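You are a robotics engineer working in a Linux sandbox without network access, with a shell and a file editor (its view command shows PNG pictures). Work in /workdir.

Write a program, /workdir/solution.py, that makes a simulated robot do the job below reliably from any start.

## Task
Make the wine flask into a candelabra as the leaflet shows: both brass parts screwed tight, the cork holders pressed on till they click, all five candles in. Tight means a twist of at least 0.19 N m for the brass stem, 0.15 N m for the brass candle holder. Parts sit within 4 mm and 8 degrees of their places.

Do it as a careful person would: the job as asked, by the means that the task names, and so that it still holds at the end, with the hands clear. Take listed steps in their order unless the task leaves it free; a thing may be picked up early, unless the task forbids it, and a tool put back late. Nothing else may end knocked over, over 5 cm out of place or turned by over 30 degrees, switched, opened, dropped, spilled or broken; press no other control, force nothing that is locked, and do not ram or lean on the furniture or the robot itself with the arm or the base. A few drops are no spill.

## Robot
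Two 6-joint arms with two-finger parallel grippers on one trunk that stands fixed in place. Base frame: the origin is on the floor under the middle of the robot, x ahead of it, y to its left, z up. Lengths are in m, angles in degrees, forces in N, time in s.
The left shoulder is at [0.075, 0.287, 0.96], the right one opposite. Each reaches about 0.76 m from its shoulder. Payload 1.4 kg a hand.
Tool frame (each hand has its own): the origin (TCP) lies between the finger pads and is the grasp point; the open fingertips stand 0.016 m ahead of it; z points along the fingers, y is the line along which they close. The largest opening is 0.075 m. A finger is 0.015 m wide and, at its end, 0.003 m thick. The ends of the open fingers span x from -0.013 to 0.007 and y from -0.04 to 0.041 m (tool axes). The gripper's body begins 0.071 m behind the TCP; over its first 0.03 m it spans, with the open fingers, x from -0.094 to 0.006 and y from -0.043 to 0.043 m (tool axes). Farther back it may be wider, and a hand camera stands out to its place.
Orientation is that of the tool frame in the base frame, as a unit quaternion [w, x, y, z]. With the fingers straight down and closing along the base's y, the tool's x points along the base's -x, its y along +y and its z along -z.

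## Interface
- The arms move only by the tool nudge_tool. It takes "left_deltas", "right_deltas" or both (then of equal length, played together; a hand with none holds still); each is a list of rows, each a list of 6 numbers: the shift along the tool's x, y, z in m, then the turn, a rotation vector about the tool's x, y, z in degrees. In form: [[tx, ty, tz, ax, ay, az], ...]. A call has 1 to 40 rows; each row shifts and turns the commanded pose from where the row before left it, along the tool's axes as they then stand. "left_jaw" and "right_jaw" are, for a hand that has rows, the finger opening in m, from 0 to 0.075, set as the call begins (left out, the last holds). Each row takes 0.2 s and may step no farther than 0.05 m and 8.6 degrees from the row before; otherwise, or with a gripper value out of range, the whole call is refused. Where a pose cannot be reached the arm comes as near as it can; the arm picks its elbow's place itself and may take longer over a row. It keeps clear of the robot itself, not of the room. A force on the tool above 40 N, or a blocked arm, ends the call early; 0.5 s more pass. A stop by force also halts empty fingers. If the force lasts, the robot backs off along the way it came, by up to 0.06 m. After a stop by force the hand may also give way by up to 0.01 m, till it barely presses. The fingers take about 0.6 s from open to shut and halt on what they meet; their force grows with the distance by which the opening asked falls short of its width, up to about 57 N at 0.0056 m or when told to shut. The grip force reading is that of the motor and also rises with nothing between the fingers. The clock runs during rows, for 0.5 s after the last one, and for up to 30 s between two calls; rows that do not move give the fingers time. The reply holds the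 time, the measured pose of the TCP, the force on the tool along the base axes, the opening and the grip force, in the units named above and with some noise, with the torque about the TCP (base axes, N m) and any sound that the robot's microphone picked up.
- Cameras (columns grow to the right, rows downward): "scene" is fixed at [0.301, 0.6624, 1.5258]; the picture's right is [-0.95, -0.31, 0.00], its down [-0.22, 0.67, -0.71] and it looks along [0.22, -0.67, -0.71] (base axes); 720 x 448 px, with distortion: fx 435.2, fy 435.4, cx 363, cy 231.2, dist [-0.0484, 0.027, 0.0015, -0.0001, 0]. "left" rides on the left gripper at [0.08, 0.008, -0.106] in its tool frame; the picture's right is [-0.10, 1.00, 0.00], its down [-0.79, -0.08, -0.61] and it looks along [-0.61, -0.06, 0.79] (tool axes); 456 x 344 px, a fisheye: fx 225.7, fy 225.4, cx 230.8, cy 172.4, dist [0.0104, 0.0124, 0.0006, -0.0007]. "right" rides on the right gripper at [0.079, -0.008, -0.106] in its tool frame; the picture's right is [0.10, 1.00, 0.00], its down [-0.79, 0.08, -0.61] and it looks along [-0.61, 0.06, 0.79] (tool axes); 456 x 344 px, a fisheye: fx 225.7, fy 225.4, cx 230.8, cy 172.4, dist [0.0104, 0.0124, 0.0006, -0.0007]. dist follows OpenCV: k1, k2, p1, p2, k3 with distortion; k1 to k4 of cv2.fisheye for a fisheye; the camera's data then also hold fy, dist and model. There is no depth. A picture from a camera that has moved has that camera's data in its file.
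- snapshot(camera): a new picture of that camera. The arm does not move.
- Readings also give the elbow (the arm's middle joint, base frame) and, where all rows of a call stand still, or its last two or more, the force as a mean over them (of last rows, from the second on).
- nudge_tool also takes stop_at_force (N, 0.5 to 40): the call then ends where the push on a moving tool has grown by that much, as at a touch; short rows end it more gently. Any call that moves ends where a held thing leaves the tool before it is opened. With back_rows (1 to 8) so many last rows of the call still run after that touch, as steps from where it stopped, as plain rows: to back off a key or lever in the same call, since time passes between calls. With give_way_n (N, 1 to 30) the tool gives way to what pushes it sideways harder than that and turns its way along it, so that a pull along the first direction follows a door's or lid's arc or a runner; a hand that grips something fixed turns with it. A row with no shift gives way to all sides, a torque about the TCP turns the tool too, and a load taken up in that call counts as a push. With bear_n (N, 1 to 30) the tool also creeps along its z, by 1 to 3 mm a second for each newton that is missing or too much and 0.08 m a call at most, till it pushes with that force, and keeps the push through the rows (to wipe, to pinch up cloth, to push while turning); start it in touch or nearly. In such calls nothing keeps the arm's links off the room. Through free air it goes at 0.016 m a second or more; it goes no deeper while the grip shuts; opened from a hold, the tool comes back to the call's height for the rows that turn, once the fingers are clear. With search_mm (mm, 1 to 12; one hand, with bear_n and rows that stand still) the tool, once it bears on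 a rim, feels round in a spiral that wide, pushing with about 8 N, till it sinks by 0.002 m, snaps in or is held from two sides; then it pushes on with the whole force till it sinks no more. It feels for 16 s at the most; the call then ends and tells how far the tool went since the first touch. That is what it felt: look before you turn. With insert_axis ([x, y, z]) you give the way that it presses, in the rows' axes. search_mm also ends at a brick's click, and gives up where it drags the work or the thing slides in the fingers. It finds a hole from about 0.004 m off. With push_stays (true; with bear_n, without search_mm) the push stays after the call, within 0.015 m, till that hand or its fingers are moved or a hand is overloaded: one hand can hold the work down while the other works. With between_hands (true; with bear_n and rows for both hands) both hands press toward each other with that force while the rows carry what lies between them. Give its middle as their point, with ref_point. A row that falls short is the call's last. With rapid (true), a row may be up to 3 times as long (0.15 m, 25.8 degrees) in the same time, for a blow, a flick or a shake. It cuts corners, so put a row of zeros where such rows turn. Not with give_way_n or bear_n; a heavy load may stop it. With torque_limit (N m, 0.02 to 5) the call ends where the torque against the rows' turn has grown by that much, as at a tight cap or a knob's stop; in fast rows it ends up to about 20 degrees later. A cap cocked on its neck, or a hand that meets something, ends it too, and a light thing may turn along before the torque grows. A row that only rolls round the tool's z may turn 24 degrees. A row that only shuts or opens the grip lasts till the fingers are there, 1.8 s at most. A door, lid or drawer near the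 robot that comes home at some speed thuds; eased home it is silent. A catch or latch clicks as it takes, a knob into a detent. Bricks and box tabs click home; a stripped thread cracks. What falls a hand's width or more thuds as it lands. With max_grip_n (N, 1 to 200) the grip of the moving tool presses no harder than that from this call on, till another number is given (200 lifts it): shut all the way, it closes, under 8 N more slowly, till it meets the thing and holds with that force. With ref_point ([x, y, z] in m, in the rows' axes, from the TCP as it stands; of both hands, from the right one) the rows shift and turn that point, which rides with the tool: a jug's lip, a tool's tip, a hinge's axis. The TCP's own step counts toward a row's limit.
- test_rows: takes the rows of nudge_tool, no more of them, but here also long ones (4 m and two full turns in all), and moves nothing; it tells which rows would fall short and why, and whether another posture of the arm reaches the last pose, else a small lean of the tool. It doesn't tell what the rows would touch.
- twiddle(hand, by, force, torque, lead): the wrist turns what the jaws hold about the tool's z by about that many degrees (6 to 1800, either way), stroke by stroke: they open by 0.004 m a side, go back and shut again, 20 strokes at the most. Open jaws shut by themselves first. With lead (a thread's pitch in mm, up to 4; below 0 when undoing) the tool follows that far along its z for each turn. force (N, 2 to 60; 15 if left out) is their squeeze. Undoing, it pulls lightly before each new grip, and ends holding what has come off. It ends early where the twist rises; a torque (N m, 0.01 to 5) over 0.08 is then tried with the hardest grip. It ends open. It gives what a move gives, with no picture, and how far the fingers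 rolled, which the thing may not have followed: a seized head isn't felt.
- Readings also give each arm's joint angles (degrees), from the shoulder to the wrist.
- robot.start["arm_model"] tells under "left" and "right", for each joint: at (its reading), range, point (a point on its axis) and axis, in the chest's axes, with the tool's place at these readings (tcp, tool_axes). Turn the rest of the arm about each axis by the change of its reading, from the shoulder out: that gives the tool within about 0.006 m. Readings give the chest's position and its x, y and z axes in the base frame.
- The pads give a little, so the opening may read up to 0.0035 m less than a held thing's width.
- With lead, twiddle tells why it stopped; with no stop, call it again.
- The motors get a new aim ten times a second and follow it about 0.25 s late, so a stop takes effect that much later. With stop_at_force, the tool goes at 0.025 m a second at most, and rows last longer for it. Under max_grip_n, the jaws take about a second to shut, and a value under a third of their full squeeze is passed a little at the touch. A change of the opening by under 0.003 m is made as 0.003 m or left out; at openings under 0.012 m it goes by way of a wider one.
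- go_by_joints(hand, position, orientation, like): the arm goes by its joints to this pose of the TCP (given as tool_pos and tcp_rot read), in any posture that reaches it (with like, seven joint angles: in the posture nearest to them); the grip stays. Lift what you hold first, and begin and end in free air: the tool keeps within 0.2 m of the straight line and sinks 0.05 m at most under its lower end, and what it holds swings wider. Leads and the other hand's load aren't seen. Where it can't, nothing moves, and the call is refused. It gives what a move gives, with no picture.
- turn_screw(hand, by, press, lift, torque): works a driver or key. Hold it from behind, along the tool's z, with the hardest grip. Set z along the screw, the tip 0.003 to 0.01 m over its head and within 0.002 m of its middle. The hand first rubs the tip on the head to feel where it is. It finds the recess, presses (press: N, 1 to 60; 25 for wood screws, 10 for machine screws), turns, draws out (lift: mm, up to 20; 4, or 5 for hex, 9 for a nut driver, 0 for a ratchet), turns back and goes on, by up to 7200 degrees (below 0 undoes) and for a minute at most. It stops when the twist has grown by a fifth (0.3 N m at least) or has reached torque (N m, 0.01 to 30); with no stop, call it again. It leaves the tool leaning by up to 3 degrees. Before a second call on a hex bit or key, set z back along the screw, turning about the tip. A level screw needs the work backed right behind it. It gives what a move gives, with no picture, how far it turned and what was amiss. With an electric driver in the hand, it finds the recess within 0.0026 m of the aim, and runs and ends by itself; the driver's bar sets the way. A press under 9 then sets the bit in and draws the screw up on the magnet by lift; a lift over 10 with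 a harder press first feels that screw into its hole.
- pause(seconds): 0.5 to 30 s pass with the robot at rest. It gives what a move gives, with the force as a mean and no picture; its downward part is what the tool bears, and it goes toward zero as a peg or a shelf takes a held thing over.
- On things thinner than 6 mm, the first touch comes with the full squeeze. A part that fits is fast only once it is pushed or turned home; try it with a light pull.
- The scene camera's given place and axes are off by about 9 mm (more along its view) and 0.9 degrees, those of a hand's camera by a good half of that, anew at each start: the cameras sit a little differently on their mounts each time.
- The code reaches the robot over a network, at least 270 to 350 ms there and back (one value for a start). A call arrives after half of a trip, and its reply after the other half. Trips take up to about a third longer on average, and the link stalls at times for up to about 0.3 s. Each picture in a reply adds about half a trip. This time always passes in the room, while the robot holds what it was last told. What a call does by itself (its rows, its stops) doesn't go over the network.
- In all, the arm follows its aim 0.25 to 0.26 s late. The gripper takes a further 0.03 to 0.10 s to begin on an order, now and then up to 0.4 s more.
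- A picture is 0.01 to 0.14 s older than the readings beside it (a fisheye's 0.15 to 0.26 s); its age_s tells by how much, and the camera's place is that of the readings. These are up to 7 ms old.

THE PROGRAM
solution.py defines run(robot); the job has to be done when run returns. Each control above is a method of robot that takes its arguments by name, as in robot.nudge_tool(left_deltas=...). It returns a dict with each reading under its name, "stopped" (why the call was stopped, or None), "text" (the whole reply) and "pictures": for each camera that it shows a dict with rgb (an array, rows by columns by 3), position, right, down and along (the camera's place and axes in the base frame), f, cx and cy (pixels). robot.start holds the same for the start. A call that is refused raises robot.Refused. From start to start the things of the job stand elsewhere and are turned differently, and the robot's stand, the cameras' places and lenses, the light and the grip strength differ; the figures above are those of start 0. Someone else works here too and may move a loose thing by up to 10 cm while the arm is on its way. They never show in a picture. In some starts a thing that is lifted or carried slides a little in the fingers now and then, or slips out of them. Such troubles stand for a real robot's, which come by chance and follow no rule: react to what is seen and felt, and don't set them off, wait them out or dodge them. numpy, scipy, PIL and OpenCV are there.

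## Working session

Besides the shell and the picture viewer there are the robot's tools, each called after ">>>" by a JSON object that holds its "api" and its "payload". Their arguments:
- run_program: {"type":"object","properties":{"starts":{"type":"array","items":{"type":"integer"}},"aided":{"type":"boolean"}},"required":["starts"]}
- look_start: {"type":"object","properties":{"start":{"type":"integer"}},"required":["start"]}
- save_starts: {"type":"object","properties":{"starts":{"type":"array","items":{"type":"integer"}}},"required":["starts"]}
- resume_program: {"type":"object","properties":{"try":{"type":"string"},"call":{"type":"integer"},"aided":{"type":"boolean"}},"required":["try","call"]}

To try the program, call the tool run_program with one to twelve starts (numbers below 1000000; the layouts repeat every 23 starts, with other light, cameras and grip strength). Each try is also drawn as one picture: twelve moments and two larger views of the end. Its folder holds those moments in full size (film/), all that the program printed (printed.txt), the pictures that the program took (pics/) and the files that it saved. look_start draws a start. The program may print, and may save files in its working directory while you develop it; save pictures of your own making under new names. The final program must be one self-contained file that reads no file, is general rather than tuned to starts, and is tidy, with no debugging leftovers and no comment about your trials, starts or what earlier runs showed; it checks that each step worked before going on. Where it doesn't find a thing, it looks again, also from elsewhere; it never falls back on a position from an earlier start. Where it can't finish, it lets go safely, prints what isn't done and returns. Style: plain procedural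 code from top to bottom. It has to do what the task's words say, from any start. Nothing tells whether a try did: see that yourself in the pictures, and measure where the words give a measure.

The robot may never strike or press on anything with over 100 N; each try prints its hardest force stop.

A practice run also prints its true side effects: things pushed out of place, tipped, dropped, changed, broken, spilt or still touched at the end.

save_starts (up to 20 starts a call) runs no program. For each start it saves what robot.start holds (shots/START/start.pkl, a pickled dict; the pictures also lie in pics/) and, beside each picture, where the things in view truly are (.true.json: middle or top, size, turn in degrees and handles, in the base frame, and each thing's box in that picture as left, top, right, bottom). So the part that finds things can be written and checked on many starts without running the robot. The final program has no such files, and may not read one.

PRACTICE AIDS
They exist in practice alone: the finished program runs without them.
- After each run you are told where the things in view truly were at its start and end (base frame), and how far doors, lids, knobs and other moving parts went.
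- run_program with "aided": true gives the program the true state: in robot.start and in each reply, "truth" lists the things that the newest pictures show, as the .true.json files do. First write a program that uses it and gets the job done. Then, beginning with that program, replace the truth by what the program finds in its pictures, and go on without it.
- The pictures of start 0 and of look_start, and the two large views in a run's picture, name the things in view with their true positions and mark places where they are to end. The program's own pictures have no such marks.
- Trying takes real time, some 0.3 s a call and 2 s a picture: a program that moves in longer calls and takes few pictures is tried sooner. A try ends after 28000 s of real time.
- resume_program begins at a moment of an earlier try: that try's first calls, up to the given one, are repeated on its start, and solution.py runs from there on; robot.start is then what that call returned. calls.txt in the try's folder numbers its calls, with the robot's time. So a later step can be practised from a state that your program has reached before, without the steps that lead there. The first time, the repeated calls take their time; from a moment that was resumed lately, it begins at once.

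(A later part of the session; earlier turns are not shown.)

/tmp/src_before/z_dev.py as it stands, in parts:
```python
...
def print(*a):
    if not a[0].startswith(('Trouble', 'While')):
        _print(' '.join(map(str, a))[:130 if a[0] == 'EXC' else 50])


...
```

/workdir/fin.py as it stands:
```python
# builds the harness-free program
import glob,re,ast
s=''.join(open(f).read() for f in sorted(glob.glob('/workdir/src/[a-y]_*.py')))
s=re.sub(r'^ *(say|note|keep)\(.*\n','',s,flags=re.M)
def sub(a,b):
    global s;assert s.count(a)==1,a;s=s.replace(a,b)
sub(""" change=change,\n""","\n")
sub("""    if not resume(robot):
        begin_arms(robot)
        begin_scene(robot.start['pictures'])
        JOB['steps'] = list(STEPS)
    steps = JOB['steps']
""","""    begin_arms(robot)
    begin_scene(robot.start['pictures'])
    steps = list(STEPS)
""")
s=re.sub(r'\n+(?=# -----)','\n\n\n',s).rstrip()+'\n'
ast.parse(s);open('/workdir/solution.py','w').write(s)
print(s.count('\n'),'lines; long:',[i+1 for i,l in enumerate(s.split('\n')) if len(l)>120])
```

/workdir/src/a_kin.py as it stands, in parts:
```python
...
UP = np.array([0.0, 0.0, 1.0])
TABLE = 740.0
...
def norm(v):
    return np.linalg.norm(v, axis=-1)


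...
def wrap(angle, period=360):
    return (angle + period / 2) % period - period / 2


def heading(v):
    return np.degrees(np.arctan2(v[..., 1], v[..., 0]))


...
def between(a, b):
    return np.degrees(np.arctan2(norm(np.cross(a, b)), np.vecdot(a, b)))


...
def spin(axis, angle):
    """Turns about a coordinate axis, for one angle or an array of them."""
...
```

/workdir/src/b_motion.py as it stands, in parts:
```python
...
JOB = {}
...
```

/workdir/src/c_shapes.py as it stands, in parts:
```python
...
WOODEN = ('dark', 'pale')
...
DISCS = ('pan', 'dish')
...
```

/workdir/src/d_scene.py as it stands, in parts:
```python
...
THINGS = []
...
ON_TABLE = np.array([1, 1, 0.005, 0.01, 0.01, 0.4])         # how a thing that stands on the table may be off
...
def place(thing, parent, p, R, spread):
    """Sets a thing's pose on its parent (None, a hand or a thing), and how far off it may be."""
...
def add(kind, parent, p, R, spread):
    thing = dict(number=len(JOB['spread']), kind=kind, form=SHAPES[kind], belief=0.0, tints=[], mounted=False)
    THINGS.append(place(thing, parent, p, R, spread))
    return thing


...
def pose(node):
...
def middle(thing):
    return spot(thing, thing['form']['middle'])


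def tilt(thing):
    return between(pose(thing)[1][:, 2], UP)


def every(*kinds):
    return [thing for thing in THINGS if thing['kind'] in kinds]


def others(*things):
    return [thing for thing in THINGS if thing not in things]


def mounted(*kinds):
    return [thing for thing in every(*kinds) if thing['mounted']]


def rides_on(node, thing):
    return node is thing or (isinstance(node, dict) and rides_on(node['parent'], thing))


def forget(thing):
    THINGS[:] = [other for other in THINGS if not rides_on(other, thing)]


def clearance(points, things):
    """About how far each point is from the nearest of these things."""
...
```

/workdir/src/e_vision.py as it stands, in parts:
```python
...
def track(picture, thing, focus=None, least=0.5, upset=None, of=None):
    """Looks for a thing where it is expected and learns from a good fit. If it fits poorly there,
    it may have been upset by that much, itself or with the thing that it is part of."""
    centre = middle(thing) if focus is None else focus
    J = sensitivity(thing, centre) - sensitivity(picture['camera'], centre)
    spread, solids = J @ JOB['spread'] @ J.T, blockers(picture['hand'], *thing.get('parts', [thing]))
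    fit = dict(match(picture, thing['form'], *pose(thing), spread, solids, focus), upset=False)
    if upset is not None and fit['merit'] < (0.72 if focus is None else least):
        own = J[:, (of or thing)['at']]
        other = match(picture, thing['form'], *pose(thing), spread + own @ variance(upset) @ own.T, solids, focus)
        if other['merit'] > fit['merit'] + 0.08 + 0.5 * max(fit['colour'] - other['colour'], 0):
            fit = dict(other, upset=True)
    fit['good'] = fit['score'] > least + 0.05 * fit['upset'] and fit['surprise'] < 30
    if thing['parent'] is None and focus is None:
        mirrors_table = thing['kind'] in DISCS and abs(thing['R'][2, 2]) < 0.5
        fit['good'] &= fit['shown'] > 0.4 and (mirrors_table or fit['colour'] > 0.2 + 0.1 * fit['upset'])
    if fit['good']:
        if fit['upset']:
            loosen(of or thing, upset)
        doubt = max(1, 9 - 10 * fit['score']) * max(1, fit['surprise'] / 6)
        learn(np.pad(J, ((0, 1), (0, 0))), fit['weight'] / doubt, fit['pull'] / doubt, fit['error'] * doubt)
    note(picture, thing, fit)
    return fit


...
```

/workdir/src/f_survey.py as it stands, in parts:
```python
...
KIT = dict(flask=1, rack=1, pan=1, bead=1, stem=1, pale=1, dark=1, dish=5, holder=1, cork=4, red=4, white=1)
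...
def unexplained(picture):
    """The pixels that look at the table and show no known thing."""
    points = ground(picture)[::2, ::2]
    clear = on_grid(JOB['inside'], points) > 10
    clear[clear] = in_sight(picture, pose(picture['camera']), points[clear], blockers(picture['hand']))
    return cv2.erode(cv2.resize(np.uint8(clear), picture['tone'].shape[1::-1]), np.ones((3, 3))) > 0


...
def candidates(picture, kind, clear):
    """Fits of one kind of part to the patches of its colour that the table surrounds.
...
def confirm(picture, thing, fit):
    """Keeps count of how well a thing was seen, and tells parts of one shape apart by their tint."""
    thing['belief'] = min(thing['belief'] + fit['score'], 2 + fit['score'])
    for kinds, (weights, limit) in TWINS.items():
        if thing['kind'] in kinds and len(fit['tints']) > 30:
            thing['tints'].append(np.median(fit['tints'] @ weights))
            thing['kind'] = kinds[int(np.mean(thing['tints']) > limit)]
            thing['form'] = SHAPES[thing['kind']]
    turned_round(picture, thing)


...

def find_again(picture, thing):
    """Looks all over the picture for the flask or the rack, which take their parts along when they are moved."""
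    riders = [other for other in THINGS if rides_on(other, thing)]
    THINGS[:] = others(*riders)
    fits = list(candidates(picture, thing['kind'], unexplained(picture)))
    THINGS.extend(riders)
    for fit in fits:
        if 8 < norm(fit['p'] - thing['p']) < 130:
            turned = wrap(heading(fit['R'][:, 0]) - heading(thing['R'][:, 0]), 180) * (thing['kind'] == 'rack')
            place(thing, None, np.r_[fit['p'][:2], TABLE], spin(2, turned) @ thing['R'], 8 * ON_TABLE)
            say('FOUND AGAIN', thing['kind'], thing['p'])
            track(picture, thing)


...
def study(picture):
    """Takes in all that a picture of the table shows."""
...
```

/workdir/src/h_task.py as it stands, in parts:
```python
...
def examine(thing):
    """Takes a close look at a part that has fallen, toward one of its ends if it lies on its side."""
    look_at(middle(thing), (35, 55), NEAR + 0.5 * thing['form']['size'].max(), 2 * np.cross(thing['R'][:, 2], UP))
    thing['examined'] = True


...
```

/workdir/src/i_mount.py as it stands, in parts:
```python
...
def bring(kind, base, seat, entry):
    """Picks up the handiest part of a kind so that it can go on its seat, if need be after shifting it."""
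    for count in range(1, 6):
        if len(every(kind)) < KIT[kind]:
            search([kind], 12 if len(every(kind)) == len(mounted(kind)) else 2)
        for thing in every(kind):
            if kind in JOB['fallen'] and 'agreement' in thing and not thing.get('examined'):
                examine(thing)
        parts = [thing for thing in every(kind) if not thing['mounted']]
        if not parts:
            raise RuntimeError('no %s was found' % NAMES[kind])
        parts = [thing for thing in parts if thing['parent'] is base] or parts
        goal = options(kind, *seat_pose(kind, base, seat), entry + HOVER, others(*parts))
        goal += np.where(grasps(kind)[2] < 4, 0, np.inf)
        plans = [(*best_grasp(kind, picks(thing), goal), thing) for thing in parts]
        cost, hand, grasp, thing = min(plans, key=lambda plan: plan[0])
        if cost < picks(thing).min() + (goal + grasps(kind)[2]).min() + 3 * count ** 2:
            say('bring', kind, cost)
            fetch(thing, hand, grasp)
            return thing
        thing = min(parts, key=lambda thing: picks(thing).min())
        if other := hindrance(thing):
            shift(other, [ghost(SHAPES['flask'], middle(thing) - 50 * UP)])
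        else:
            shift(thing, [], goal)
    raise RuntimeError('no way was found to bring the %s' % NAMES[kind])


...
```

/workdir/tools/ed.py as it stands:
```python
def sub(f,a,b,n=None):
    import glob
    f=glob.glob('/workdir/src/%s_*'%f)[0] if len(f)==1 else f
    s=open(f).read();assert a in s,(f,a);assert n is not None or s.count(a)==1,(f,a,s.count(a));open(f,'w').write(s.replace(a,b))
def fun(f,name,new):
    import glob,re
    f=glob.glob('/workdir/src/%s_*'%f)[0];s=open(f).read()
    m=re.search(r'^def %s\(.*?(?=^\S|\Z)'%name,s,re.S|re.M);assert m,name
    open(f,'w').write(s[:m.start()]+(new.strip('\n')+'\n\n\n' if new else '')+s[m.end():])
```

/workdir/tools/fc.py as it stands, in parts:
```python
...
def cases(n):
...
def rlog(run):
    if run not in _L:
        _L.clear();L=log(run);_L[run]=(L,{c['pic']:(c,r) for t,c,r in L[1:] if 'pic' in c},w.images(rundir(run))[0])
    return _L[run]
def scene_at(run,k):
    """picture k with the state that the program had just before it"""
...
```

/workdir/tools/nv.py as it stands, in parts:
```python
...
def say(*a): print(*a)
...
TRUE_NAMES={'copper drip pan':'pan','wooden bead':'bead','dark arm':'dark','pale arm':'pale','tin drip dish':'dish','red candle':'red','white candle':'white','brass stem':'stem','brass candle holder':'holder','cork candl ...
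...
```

View /workdir/v/a.png

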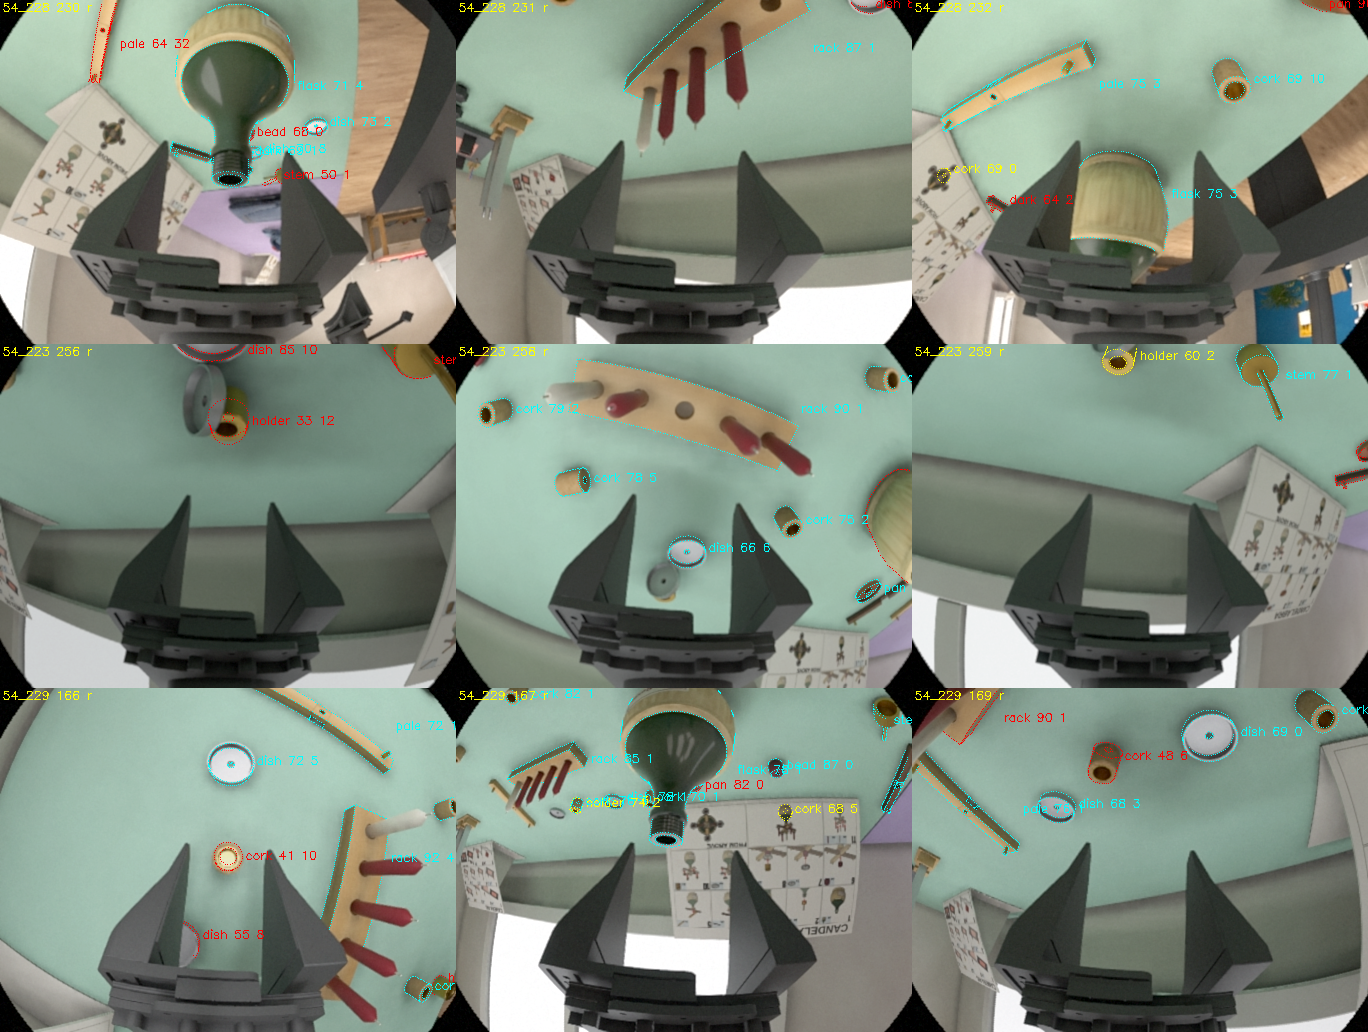

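```bash
cd /workdir && cat > /tmp/e.py <<'E'
from ed import *
sub('e',"""        mirrors_table = thing['kind'] in DISCS and abs(thing['R'][2, 2]) < 0.5
        fit['good'] &= fit['shown'] > 0.4 and (mirrors_table or fit['colour'] > 0.2 + 0.1 * fit['upset'])
""","""        may_mirror = fit['score'] > 0.8 or (thing['kind'] in DISCS and abs(thing['R'][2, 2]) < 0.5)
        fit['good'] &= fit['shown'] > 0.4 and (may_mirror or fit['colour'] > 0.2 + 0.1 * fit['upset'])
""")
sub('f',"""            thing['kind'] = kinds[int(np.mean(thing['tints']) > limit)]
""","""            possible = [kind for kind in kinds if len(mounted(kind)) < KIT[kind]] or kinds
            thing['kind'] = possible[-1 if np.mean(thing['tints']) > limit else 0]
""")
fun('f','find_again','''def sightings(picture, thing):
    """Fits of a thing's kind all over the picture, as if nothing were known of that thing."""
    riders = [other for other in THINGS if rides_on(other, thing)]
    THINGS[:] = others(*riders)
    fits = list(candidates(picture, thing['kind'], unexplained(picture)))
    THINGS.extend(riders)
    return fits


def doubtful(thing):
    """Tells whether a part may have fallen, and has not yet been seen from nearby."""
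    return thing['kind'] in JOB['fallen'] - {'flask'} and 'agreement' in thing and not thing.get('examined')


def misjudged(picture, thing, fit):
    """Tells whether a part fits the picture much better in another pose."""
    return any(other['score'] > fit['score'] + 0.1 for other in sightings(picture, thing)
               if clearance(other['p'] + thing['form']['core'] @ other['R'].T, [thing]).min() < 5)


def find_again(picture, thing):
    """Looks all over the picture for the flask or the rack, which take their parts along when they are moved."""
    for fit in sightings(picture, thing):
        if 8 < norm(fit['p'] - thing['p']) < 130:
            turned = wrap(heading(fit['R'][:, 0]) - heading(thing['R'][:, 0]), 180) * (thing['kind'] == 'rack')
            place(thing, None, np.r_[fit['p'][:2], TABLE], spin(2, turned) @ thing['R'], 8 * ON_TABLE)
            say('FOUND AGAIN', thing['kind'], thing['p'])
            track(picture, thing)
''')
sub('f',"""        if fit['good']:
            confirm(picture, thing, fit)
        elif fit['shown'] > 0.5 and""","""        if doubtful(thing) and fit['shown'] > 0.7 and misjudged(picture, thing, fit):
            say('MISJUDGED', thing['kind'], tilt(thing), fit['score'])
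            forget(thing)
        elif fit['good']:
            confirm(picture, thing, fit)
        elif fit['shown'] > 0.5 and""")
sub('i',"""        for thing in every(kind):
            if kind in JOB['fallen'] and 'agreement' in thing and not thing.get('examined'):
                examine(thing)
""","""        for thing in filter(doubtful, every(kind)):
            examine(thing)
""")
E
./py /tmp/e.py; cat tools/fc.py; grep -n "def clearance" -A14 src/*.py; grep -n "def forget" -A8 src/*.py
```

```text
from nv import *
import re,w
def cases(n):
    out=[]
    for d in sorted(glob.glob('runs/0%s_*'%n)):
        cur=None
        for s in open(d+'/say.txt'):
            m=re.match(r'\[(\d+)\|(\d+)\] (.*)',s)
            if not m: continue
            c,p,t=m.groups();x=t.split()
            if t.startswith('TOSS'): cur=dict(d=d,run='%s_%s'%(n,d[-3:]),kind=x[1],call=int(c),pic=int(p),tr=[])
            elif cur and t.startswith('TROUBLE'): cur['tr'].append(t)
            elif cur and t.startswith('RESULT'):
                cur.update(end=int(p),endcall=int(c),ok='FAILED' not in t and (float(x[-3])<20 or cur['kind']=='bead' or float(x[-2])>60));out.append(cur);cur=None
    return out
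_L={}
def rlog(run):
    if run not in _L:
        _L.clear();L=log(run);_L[run]=(L,{c['pic']:(c,r) for t,c,r in L[1:] if 'pic' in c},w.images(rundir(run))[0])
    return _L[run]
def scene_at(run,k):
    """picture k with the state that the program had just before it"""
    L,P,get=rlog(run);c,r=P[k];state(run,c['call'])
    things,cams=pickle.loads(c['things'])
    for h in HANDS:
        a=c['arm'][h];ARM[h].update({key:a[key].copy() for key in('joints','read','command','errors')},opening=float(a['opening']),held=None)
        ARM[h]['camera'].update(p=cams[h][0],R=cams[h][1]);ARM[h]['fingers']['form']=fingers(round(ARM[h]['opening'],1))
    old={t['number']:t for t in THINGS};by={t['number']:t for t in things};n=max(t['at'].stop for t in things)
    if n>len(JOB['spread']):
        m=len(JOB['spread']);JOB['spread']=np.pad(JOB['spread'],(0,n-m));JOB['spread'][m:,m:]=np.diag(np.tile((2*ON_TABLE)**2,(n-m)//6))
    for t in things:
        o=old.get(t['number'],{});t.update(form=SHAPES[t['kind']],belief=o.get('belief',1),tints=o.get('tints',[]),parent=by.get(t['parent'],t['parent']))
        if t['parent'] in HANDS: ARM[t['parent']]['held']=t
    THINGS[:]=things
    h,p=list(r['pictures'].items())[0];pic=develop(h,dict(p,rgb=get(k)));pic.update(rgb=get(k),k=k,s=run[-3:]);return pic
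def fallen_truth(case,k=None):
    L,P,get=rlog(case['run'])
    mine=lambda r:[x for x in r.get('truth') or [] if TRUE_NAMES.get(x['name'])==case['kind']]
    things=pickle.loads(P[case['pic']+1][0]['things'])[0]
    before=[x['centre'] for t,c,r in L[:case['call']+1] for x in mine(r)]+[[0,0,0]]
    for j in range(k or case['pic']+1,max(P)+1):
        for x in mine(P[j][1]):
            if norm(np.array(before)-x['centre']).min()>0.012: return x
def crop(pic,point,size=200,half=75,text=''):
    eye=pose(pic['camera']);c=project(pic,eye,point);sc=size/2/(half*225/norm(point-eye[0]))
    M=np.array([[sc,0,size/2-sc*c[0]],[0,sc,size/2-sc*c[1]]]);im=cv2.warpAffine((255*(pic['rgb']/255)**.75).astype(np.uint8),M,(size,size),flags=cv2.INTER_CUBIC)[::-1,::-1].copy()
    for i,t in enumerate(text.split('\n')): cv2.putText(im,t,(2,11+12*i),0,.4,(255,255,255),2);cv2.putText(im,t,(2,11+12*i),0,.4,(0,0,200))
    return im
def best_pic(case,point):
    L,P,get=rlog(case['run']);best=[]
    for k in range(case['pic']+1,case['end']+1):
        p=list(P[k][1]['pictures'].values())[0];v=point-np.array(p['position'])*1e3
        best.append((norm(v)+3000*max(0,.72-unit(v)@p['along'])+2000*max(0,unit(v)@p['down']+.05)+1000*max(0,.6+unit(v)[2]),k))
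    return min(best)[1]
if __name__=='__main__':
    T=[]
    for case in cases(sys.argv[1]):
        if case['ok']: continue
        x=fallen_truth(case)
        if not x: print(case['run'],case['kind'],case['pic'],'no truth');continue
        c=np.array(x['centre'])*1e3;k=best_pic(case,c)
        T.append(crop(scene_at(case['run'],k),c,230,130 if case['kind'] in WOODEN else 75,'%s %s pic%d %s\n%s t%d'%(case['run'][3:],case['kind'],k,' '.join((case['tr'] or ['wrong way'])[-1].split()[-2:]),c.astype(int),x['tilt'])))
    sheet(T,7)
src/d_scene.py:101:def clearance(points, things):
src/d_scene.py-102-    """About how far each point is from the nearest of these things."""
src/d_scene.py-103-    least = np.full(points.shape[:-1], 90.0)
src/d_scene.py-104-    for thing in things:
src/d_scene.py-105-        form, (p, R) = thing['form'], pose(thing)
src/d_scene.py-106-        local = (points - p) @ R
src/d_scene.py-107-        near = (abs(local - form['middle']) < form['size'] / 2 + 90).all(-1)
src/d_scene.py-108-        beyond = abs(local[near][:, None] - form['bounds'][:, :3]) - form['bounds'][:, 3:6]
src/d_scene.py-109-        aside = norm(beyond[..., :2].clip(0)) - form['bounds'][:, 6]
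src/d_scene.py-110-        least[near] = np.minimum(least[near], np.hypot(aside.clip(0), beyond[..., 2].clip(0)).min(1, initial=90))
src/d_scene.py-111-    return least
src/d_scene.py-112-
src/d_scene.py-113-
src/d_scene.py-114-def sensitivity(node, point):
src/d_scene.py-115-    """How a point that rides on the node shifts, and how the node turns, with each unknown."""
src/d_scene.py:97:def forget(thing):
src/d_scene.py-98-    THINGS[:] = [other for other in THINGS if not rides_on(other, thing)]
src/d_scene.py-99-
src/d_scene.py-100-
src/d_scene.py-101-def clearance(points, things):
src/d_scene.py-102-    """About how far each point is from the nearest of these things."""
src/d_scene.py-103-    least = np.full(points.shape[:-1], 90.0)
src/d_scene.py-104-    for thing in things:
src/d_scene.py-105-        form, (p, R) = thing['form'], pose(thing)
```

```bash
cd /workdir && cat > /tmp/e.py <<'E'
from ed import *
sub('f',"""    return thing['kind'] in JOB['fallen'] - {'flask'} and 'agreement' in thing and not thing.get('examined')
""","""    known = thing['parent'] or thing.get('examined') or 'agreement' not in thing
    return not known and thing['kind'] in JOB['fallen'] - {'flask'}
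""")
E
./py /tmp/e.py; cat > /tmp/m.py <<'E'
from fc import *
import nv
msgs=[]
nv.say=lambda *a:msgs.append(a) if a[0]=='MISJUDGED' else None
half=int(sys.argv[1])
for n,case in enumerate(cases(54)):
    if int(case['run'][-1])%2!=half: continue
    kind=case['kind'];L,P,get=rlog(case['run']);out=[]
    for k in range(case['pic']+1,case['end']+1):
        if not any(t['kind']==kind and not t['mounted'] and t['parent'] is None for t in pickle.loads(P[k][0]['things'])[0]): continue
        try: pic=scene_at(case['run'],k)
        except KeyError: continue
        t=[t for t in every(kind) if not t['mounted']][0]
        t['agreement']=1e-6;JOB['fallen'].add(kind);msgs.clear();c=middle(t);t0=time.time()
        d=norm(pose(pic['camera'])[0]-c)
        study(pic)
        T=[x for x in P[k][1].get('truth') or [] if TRUE_NAMES.get(x['name'])==kind and norm(np.array(x['centre'])*1e3-c)<35] or [dict(tilt=-1)]
        if msgs: out.append('%d d%d: %d -> %s true %d'%(k,d,msgs[0][2],[(x['kind'],int(tilt(x))) for x in THINGS if norm(middle(x)-c)<25],T[0]['tilt']))
        else: out.append('.')
        if len(out)>1: break
    if set(out)-{'.'}: print(case['run'],kind,'  '.join(out),flush=True)
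print('done')
E
(timeout 500 ./py /tmp/m.py 0 > /tmp/m0.out 2>&1 &) ; time timeout 500 ./py /tmp/m.py 1; sleep 5; cat /tmp/m0.out
```

```text
54_219 holder .  106 d195: 160 -> [('holder', 179)] true -1
54_219 pan 228 d211: 0 -> [('pan', 0)] true 0  .
54_219 red .  245 d188: 89 -> [('red', 89)] true 90
54_221 white 173 d227: 43 -> [('white', 1)] true 90  .
54_223 red .  230 d225: 90 -> [('red', 89)] true 90
54_225 red 99 d225: 82 -> [('red', 90)] true 90  .
54_227 dark .  57 d278: 46 -> [('dark', 89)] true 90
54_229 dark .  136 d187: 89 -> [('dark', 89)] true 90
done
54_220 pan .  67 d157: 10 -> [('pan', 179)] true 180
54_222 white 116 d225: 85 -> [('white', 90)] true 90  .
54_226 red .  57 d181: 89 -> [('red', 89)] true 90
54_226 dish 171 d173: 1 -> [] true 0  .
54_228 red .  56 d215: 77 -> [('red', 90)] true 90
54_228 dish .  173 d198: 10 -> [('dish', 0)] true 0
real	3m4.541s
user	2m55.515s
sys	0m6.093s
```

```bash
cd /workdir && cat > /tmp/m2.py <<'E'
from fc import *
import nv
nv.say=lambda *a:print('   ',*a) if a[0]=='MISJUDGED' else None
for run,k,kind in (('54_227',101,'holder'),('54_229',169,'cork'),('54_226',171,'dish')):
    pic=scene_at(run,k)
    t=[t for t in every(kind) if not t['mounted']][0]
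    t['agreement']=1e-6;JOB['fallen'].add(kind);c=middle(t)
    print([(round(f['score'],2),f['leaning'],round(between(f['R'][:,2],UP))) for f in sightings(pic,t)])
    study(pic);print(run,[(x['kind'],int(tilt(x))) for x in THINGS if norm(middle(x)-c)<25])
pic=scene_at('54_227',98);t=every('holder')[0];print(track(pic,t)['good'])
pic=scene_at('54_222',108);every('dark')[0]['mounted']=True;study(pic);print([(t['kind'],middle(t).round()) for t in every(*WOODEN)])
E
./py /tmp/m2.py; ./py tools/w.py "54_226:170,171,172" 1 3
```

```text
[(np.float64(0.66), False, 2)]
    MISJUDGED holder 89.99999472242126 0.4903039794115691
54_227 [('holder', 179)]
[(np.float64(0.84), False, 0)]
    MISJUDGED cork 90.00028800077294 0.43239854209707906
54_229 [('cork', 0)]
[(np.float64(0.66), False, 2), (np.float64(0.65), False, 2)]
    MISJUDGED dish 1.291137110023713 0.14881122925075382
54_226 []
True
[('dark', array([392., 177., 753.])), ('pale', array([623.,  99., 749.]))]
```

View /workdir/v/a.png

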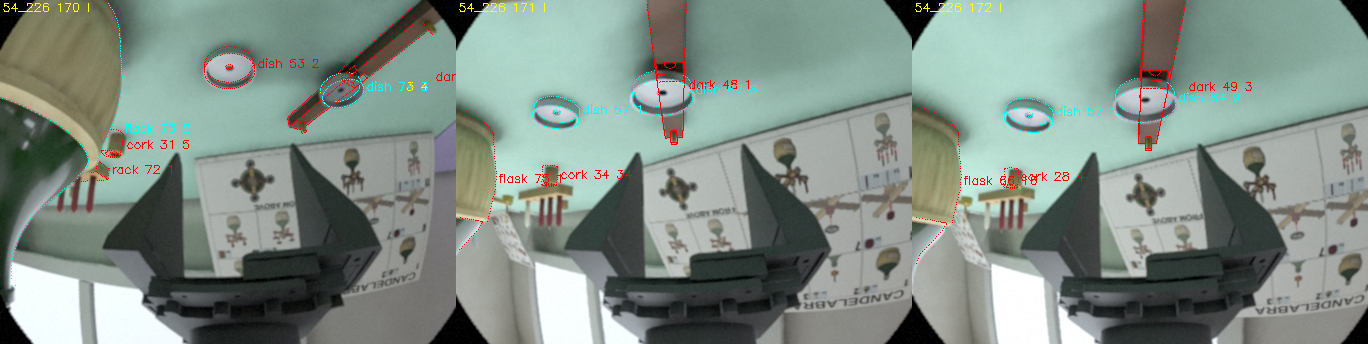

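```bash
cd /workdir && python3 tools/lint.py | head -9; python3 fin.py && python3 -B -c "import solution" && grep -nE "say\(|note\(|keep\(|resume|truth|open\(|_tb|pickle" solution.py; python3 -m pyflakes solution.py 2>/dev/null; cp solution.py old/final055.py; rm -rf old/src055; cp -r src old/src055; sed -n '/^def pose/,/^def track/p' solution.py; df -h /workdir | tail -1
```

```text
unused top: []
play shadows {'rest'}
tap shadows {'rest'}
wiggle shadows {'rest'}
lathe UNDEFINED {'sign', 'rims', 'x'}
loft UNDEFINED {'sign'}
seed shadows {'DICE'}
note unused {'picture'}
run UNDEFINED {'slim', 'wrapped', 'call'}
2258 lines; long: []
def pose(node):
    if node is None:
        return np.zeros(3), np.eye(3)
    if isinstance(node, str):
        return tool(node)
    p, R = pose(node['parent'])
    return p + R @ node['p'], R @ node['R']


def spot(node, point):
    p, R = pose(node)
    return p + R @ np.asarray(point, float)


def middle(thing):
    return spot(thing, thing['form']['middle'])


def tilt(thing):
    return between(pose(thing)[1][:, 2], UP)


def every(*kinds):
    return [thing for thing in THINGS if thing['kind'] in kinds]


def others(*things):
    return [thing for thing in THINGS if thing not in things]


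def mounted(*kinds):
    return [thing for thing in every(*kinds) if thing['mounted']]


def rides_on(node, thing):
    return node is thing or (isinstance(node, dict) and rides_on(node['parent'], thing))


def forget(thing):
    THINGS[:] = [other for other in THINGS if not rides_on(other, thing)]


def clearance(points, things):
    """About how far each point is from the nearest of these things."""
    least = np.full(points.shape[:-1], 90.0)
    for thing in things:
        form, (p, R) = thing['form'], pose(thing)
        local = (points - p) @ R
        near = (abs(local - form['middle']) < form['size'] / 2 + 90).all(-1)
        beyond = abs(local[near][:, None] - form['bounds'][:, :3]) - form['bounds'][:, 3:6]
        aside = norm(beyond[..., :2].clip(0)) - form['bounds'][:, 6]
        least[near] = np.minimum(least[near], np.hypot(aside.clip(0), beyond[..., 2].clip(0)).min(1, initial=90))
    return least


def sensitivity(node, point):
    """How a point that rides on the node shifts, and how the node turns, with each unknown."""
    J = np.zeros((6, len(JOB['spread'])))
    while isinstance(node, dict):
        R = pose(node['parent'])[1]
        lever = np.radians(np.cross(R.T, point - pose(node)[0]).T)
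        J[:, node['at']] = np.block([[R, lever], [np.zeros((3, 3)), R]])
        node = node['parent']
    if node:
        p, R = true_pose(node, joints(node), nudged(ARM[node]['errors']))
        p = p + R @ ((point - p[0]) @ R[0])
        J[:, ARM[node]['at']] = np.c_[p[1:] - p[0], turn_vector(R[1:] @ R[0].T)].T / 0.01
    return J


def learn(J, weight, pull, error):
    """Kalman update from a fit with these normal equations and this error of its own."""
    gain = JOB['spread'] @ J.T @ np.linalg.inv(np.eye(len(J)) + weight @ (J @ JOB['spread'] @ J.T + error))
    change = gain @ pull
    JOB['spread'] -= gain @ weight @ J @ JOB['spread']
    JOB['spread'] = (JOB['spread'] + JOB['spread'].T) / 2
    for arm in ARM.values():
        arm['errors'] = arm['errors'] + change[arm['at']]
    for thing in THINGS + [arm['camera'] for arm in ARM.values()]:
        thing['p'] = thing['p'] + change[thing['at']][:3]
        thing['R'] = turn(change[thing['at']][3:]) @ thing['R']


def allow_for_play():
    """The farther an arm has gone since the last picture, the less is known of its joints' play."""
    for hand, arm in ARM.items():
        kept = np.exp(-norm(joints(hand) - arm['looked']) / 25 - 0.3 * arm.pop('moved', 0))
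        play_at = np.arange(29)[23:] + arm['at'].start
        arm['errors'][23:] *= kept
        JOB['spread'][play_at] *= kept
        JOB['spread'][:, play_at] *= kept
        loosen(arm, np.sqrt(1 - kept ** 2) * np.r_[0.01 * ERROR_SPREAD, PLAY])
        arm['looked'] = joints(hand)
        arm['fingers']['form'] = fingers(round(arm['opening'], 1))


# ---------------------------------------------------------------- matching shapes to pictures

def balance(arm, rgb, *table_colour):
    """Tells from the green table how white looks to an arm's camera."""
    table = cv2.inRange(cv2.cvtColor(rgb / arm['cast'], cv2.COLOR_RGB2HSV), *table_colour) > 0
    if table.sum() > 2000:
        arm['white'] = np.median(rgb[table], 0) / np.float32([0.78, 1, 0.89])


def develop(hand, raw):
    """Prepares a hand camera's picture: its edges by direction, its colours and its rays."""
    rgb = np.asarray(raw['rgb'], np.float32)
    picture = dict(hand=hand, camera=ARM[hand]['camera'], focal=np.array([raw['f'], raw['fy']]),
                   centre=np.array([raw['cx'], raw['cy']]), bend=np.r_[1, raw['dist']][::-1])
    tone = cv2.GaussianBlur(130 * (rgb / 130) ** 1.9, (0, 0), 0.6) + 25
    tone = picture['tone'] = 2.5 * tone - 1.5 * tone.mean(2, keepdims=True)
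    light = 32 * cv2.blur(tone, (5, 5)).mean(2, keepdims=True)
    dx, dy = (cv2.Scharr(tone, -1, *order) / light for order in ((1, 0), (0, 1)))
    across = np.array([((c * dx + s * dy) ** 2).sum(2) for c, s, _ in level(np.arange(8) * 22.5).astype(np.float32)])
    picture['edges'] = across / (across + 3 * np.roll(across, 4, 0) + 0.05 ** 2)
    pixels = np.stack(np.meshgrid(np.arange(rgb.shape[1]), np.arange(rgb.shape[0])), -1)
    flat = (pixels - picture['centre']) / picture['focal']
    angles = np.linspace(0, 1.5, 200)
    angle = np.interp(norm(flat), angles * np.polyval(picture['bend'], angles ** 2), angles)[..., None]
    picture['rays'] = np.concatenate([unit(flat) * np.sin(angle), np.cos(angle)], -1)
    picture['framed'] = framed(picture, pixels)
    smooth = cv2.GaussianBlur(rgb, (0, 0), 0.8) + 1
    balance(ARM[hand], smooth, (130, 0.15, 50), (175, 0.35, 300))
    hsv = cv2.cvtColor(smooth / ARM[hand]['white'], cv2.COLOR_RGB2HSV)
    hsv[..., 0] = wrap(hsv[..., 0] - 120) + 120
    picture['hsv'] = hsv
    return picture


def coloured(picture, colour):
    return cv2.inRange(picture['hsv'], *np.array(colour, float)) > 0


def framed(picture, pixels):
    size = picture['tone'].shape[1::-1]
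    return ((pixels > 2) & (pixels < np.subtract(size, 3))).all(-1) & (norm(pixels - picture['centre']) < 245)


def project(picture, eye, points):
    v = (points - eye[0]) @ eye[1]
    angle = np.arctan2(norm(v[..., :2]), v[..., 2])[..., None]
    return picture['centre'] + picture['focal'] * unit(v[..., :2]) * angle * np.polyval(picture['bend'], angle ** 2)


def behind(form, p, R, eye, points):
    """Which points are hidden from the eye by a shape at this pose."""
    start, ray = (eye - p) @ R, (points - eye) @ R
    share = np.clip(ray @ (form['middle'] - start) / norm(ray) ** 2, 0, 1)
    near = norm(start + share[:, None] * ray - form['middle']) < norm(form['size']) / 2
    if near.any():
        rate = form['planes'][..., :3] @ ray[near].T + 1e-9
        cut = -(form['planes'] @ np.r_[start, 1])[..., None] / rate
        through = np.where(rate > 0, cut, 1).min(1).clip(0, 1) - np.where(rate < 0, cut, 0).max(1).clip(0, 1)
        near[near] = form['sign'] @ through.clip(0) * norm(ray[near]) > 0.7
    return near


def blockers(hand, *but):
    """All that can be in the way of a hand's camera; the other hand's fingers are taken a little stouter."""
    other = ARM[OTHER[hand]]
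    stout = dict(other['fingers'], form=fingers(round(other['opening']), 2))
    things = THINGS + [ARM[hand]['fingers'], ARM[hand]['palm'], stout, other['palm']]
    return [(thing['form'], *pose(thing)) for thing in things if all(thing['at'] != left_out['at'] for left_out in but)]


def in_sight(picture, eye, points, solids):
    clear = framed(picture, project(picture, eye, points))
    for solid in solids:
        clear[clear] = ~behind(*solid, eye[0], points[clear])
    return clear


def outline(form, p, R, eye):
    """Points and directions of the edges and silhouettes that a shape shows to the eye."""
    local = (eye - p) @ R
    stride = max(1, round(norm(local - form['middle']) / 100 / STEP)) if len(form['planes']) else 1
    x, r, z, slope = form['sides'][::stride].T
    cosine = (r + slope * (local[2] - z)) / np.hypot(local[0] - x, local[1])
    rows = [form['edges'][::stride]]
    for side in (-1, 1):
        out = level(np.degrees(np.arctan2(local[1], local[0] - x) + side * np.arccos(cosine.clip(-1, 1))))
        rows.append(np.c_[r[:, None] * out + np.c_[x, 0 * x, z], slope[:, None] * out + UP][abs(cosine) < 1])
    rows = np.concatenate(rows)
    rows = rows[~behind(form, np.zeros(3), np.eye(3), local, rows[:, :3])]
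    return p + rows[:, :3] @ R.T, rows[:, 3:] @ R.T


def as_one(picture, things, focus):
    """What a picture shows of the outlines of several things around a point, as one thing that moves with the first."""
    eye, (p, R), edges = pose(picture['camera']), pose(things[0]), []
    for thing in things:
        points, directions = outline(thing['form'], *pose(thing), eye[0])
        clear = in_sight(picture, eye, points, blockers(picture['hand'], thing))
        near = norm(points - focus) < 0.6 * norm(eye[0] - focus)
        edges.append(np.c_[(points - p) @ R, directions @ R][clear & near])
    form = dict(NO_SHAPE, edges=np.concatenate(edges), middle=(focus - p) @ R, size=np.full(3, 30), rough=True)
    return dict(things[0], form=form, parts=things)


def nearest_edges(picture, pixels, normals, reach):
    """How far along each normal the picture has an edge, and how clear that edge is."""
    steps = np.arange(-reach - 1, reach + 1.1, 0.5)
    sideways = np.array([-1, 0, 1])[:, None, None, None] * (normals[:, None, ::-1] * [1, -1])
    places = (pixels[:, None] + steps[:, None] * normals[:, None] + sideways).astype(np.float32)
    profile = np.mean([cv2.remap(picture['tone'], at, None, cv2.INTER_CUBIC, borderMode=cv2.BORDER_REPLICATE)
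                       for at in places], 0)
    slope = norm(profile[:, 2:] - profile[:, :-2]) / profile.mean((1, 2))[:, None]
    before, here, after = slope[:, :-2], slope[:, 1:-1], slope[:, 2:]
    peak = here * ((here >= before) & (here > after))
    miss = steps[2:-2] + 0.25 * (after - before) / np.maximum(2 * here - before - after, 1e-6) * (peak > 0)
    best = np.arange(len(pixels)), (np.sqrt(peak) * np.exp(-(miss / reach) ** 2)).argmax(1)
    return miss[best], peak[best] ** 2 / (peak[best] ** 2 + 0.04 ** 2)


def leverage(normals):
    """Weights by which the few points at the ends of a long outline count as much as its sides."""
    weights = (normals @ np.linalg.inv(normals.T @ normals / len(normals) + 0.05 * np.eye(2)) * normals).sum(1)
    return weights / weights.sum()


def vote(picture, form, pixels, normals, core, motion):
    """The mix of these motions at which the outline meets most edges and the core most of its colour."""
    mean = motion.mean(0)
    by_shift = mean @ np.linalg.inv(mean.T @ mean + 0.1 * np.eye(2))
    warp = np.matvec((np.eye(len(mean)) - by_shift @ mean.T) @ (motion - mean), normals)
    _, sizes, modes = np.linalg.svd(warp / np.sqrt(len(warp)), full_matrices=False)
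    reach = np.minimum(3 * norm(mean.T) + 1, 45).astype(int)
    shifts = np.mgrid[-reach[0]:reach[0] + 1, -reach[1]:reach[1] + 1].reshape(2, -1).T
    last = np.subtract(picture['tone'].shape[1::-1], 1)
    base = -0.008 * norm(shifts @ by_shift.T) ** 2
    if len(core):
        x, y = (core.round().astype(int) + shifts[:, None]).clip(0, last).T
        base += 0.5 * coloured(picture, form['colour'])[y, x].mean(0)
    some = slice(None, None, len(pixels) // 200 + 1)
    way = (heading(normals[some]) / 22.5).round().astype(int)[:, None] % 8
    steps, results = min(int(1.3 * sizes[0]), 6), []
    for amount in np.arange(-steps, steps + 1) * 2.5 / max(steps, 2):
        x, y = ((pixels + amount * modes[0] @ motion)[some].round().astype(int) + shifts[:, None]).clip(0, last).T
        votes = leverage(normals[some]) @ picture['edges'][way, y, x] + base - 0.008 * amount ** 2
        results.append((votes.max(), amount, by_shift @ shifts[votes.argmax()] + amount * modes[0]))
    return max(results)[2]


def fitting_error(form, R, ray, focal):
    """What blur, shadows and gleams may add to a fit's shift, turn and stoutness."""
    grain = norm(ray) / focal
    blur = ((0.5 if 'rough' in form else 0.15) * grain) ** 2 * np.eye(3)
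    depth = np.outer(ray, ray) * ((0.4 * grain + 0.5) / form['size'].max()) ** 2
    turned = (55 * grain) ** 2 / (norm(form['size']) ** 2 - form['size'] ** 2)
    return block_diag(blur + depth, R * turned @ R.T, 0.4 ** 2)


def match(picture, form, p, R, spread, solids, focus=None):
    """Fits a shape to the picture, from a pose that may be off by spread (shift and turn at its focus)."""
    eye = pose(picture['camera'])
    pivot = form['middle'] if focus is None else (focus - p) @ R
    centre = p + R @ pivot
    error = fitting_error(form, R, centre - eye[0], picture['focal'][0])
    spread = np.pad(spread, (0, 1)) + error
    change = np.zeros(7)
    for reach in (0, 4, 3, 2, 1.5, 1.5):
        axes = turn(change[3:6]) @ R
        origin = centre + change[:3] - axes @ pivot
        points, directions = outline(form, origin, axes, eye[0])
        clear = in_sight(picture, eye, points, solids)
        shown = clear.sum() / max(len(clear), 1)
        if focus is not None:
            clear &= norm(points - focus) < 60
        if clear.sum() < 10:
            return dict(score=0, colour=0, shown=0, surprise=0, merit=0)
        points, directions = points[clear], directions[clear]
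        pixels = project(picture, eye, points)
        by_shift = (project(picture, eye, points[:, None] + 0.1 * np.eye(3)) - pixels[:, None]) / 0.1
        by_turn = np.radians(np.cross((points - centre - change[:3])[..., None], by_shift, axis=1))
        motion = np.concatenate([by_shift, by_turn], 1)
        normals = unit(np.vecmat(directions, by_shift))[:, ::-1] * [1, -1]
        core = origin + form['core'] @ axes.T
        core = project(picture, eye, core[in_sight(picture, eye, core, solids)])
        if not reach:
            unit_changes = np.linalg.cholesky(spread[:6, :6])
            change[:6] = unit_changes @ vote(picture, form, pixels, normals, core, unit_changes.T @ motion)
            continue
        outward = np.sign(((pixels - project(picture, eye, centre + change[:3])) * normals).sum(1))
        J = np.c_[np.matvec(motion, normals), outward]
        pixels = pixels + change[6].clip(-1, 1) * outward[:, None] * normals
        miss, clarity = nearest_edges(picture, pixels, normals, reach)
        weights = clarity / (1 + (miss / (0.4 * reach)) ** 2) / (0.6 ** 2 + len(J) / 400)
        weight, pull = J.T * weights @ J, J.T * weights @ (miss + J @ change)
        change = spread @ np.linalg.solve(np.eye(7) + weight @ spread, pull)
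    x, y = pixels.round().astype(int).T
    aligned = picture['edges'][(heading(normals) / 22.5).round().astype(int) % 8, y, x]
    x, y = core.round().astype(int).T
    score = leverage(normals) @ (np.sqrt(clarity * aligned) * np.exp(-miss ** 2))
    surprise = change @ np.linalg.solve(spread, change)
    return dict(p=origin, R=axes, weight=weight, pull=pull, error=error, pixels=pixels, shown=shown,
                score=score, surprise=surprise, merit=score - 0.004 * surprise, tints=picture['hsv'][y, x],
                colour=coloured(picture, form['colour'])[y, x].mean() if len(core) else 1)


def track(picture, thing, focus=None, least=0.5, upset=None, of=None):
/dev/vda        252G   14G   68G  17% /
```

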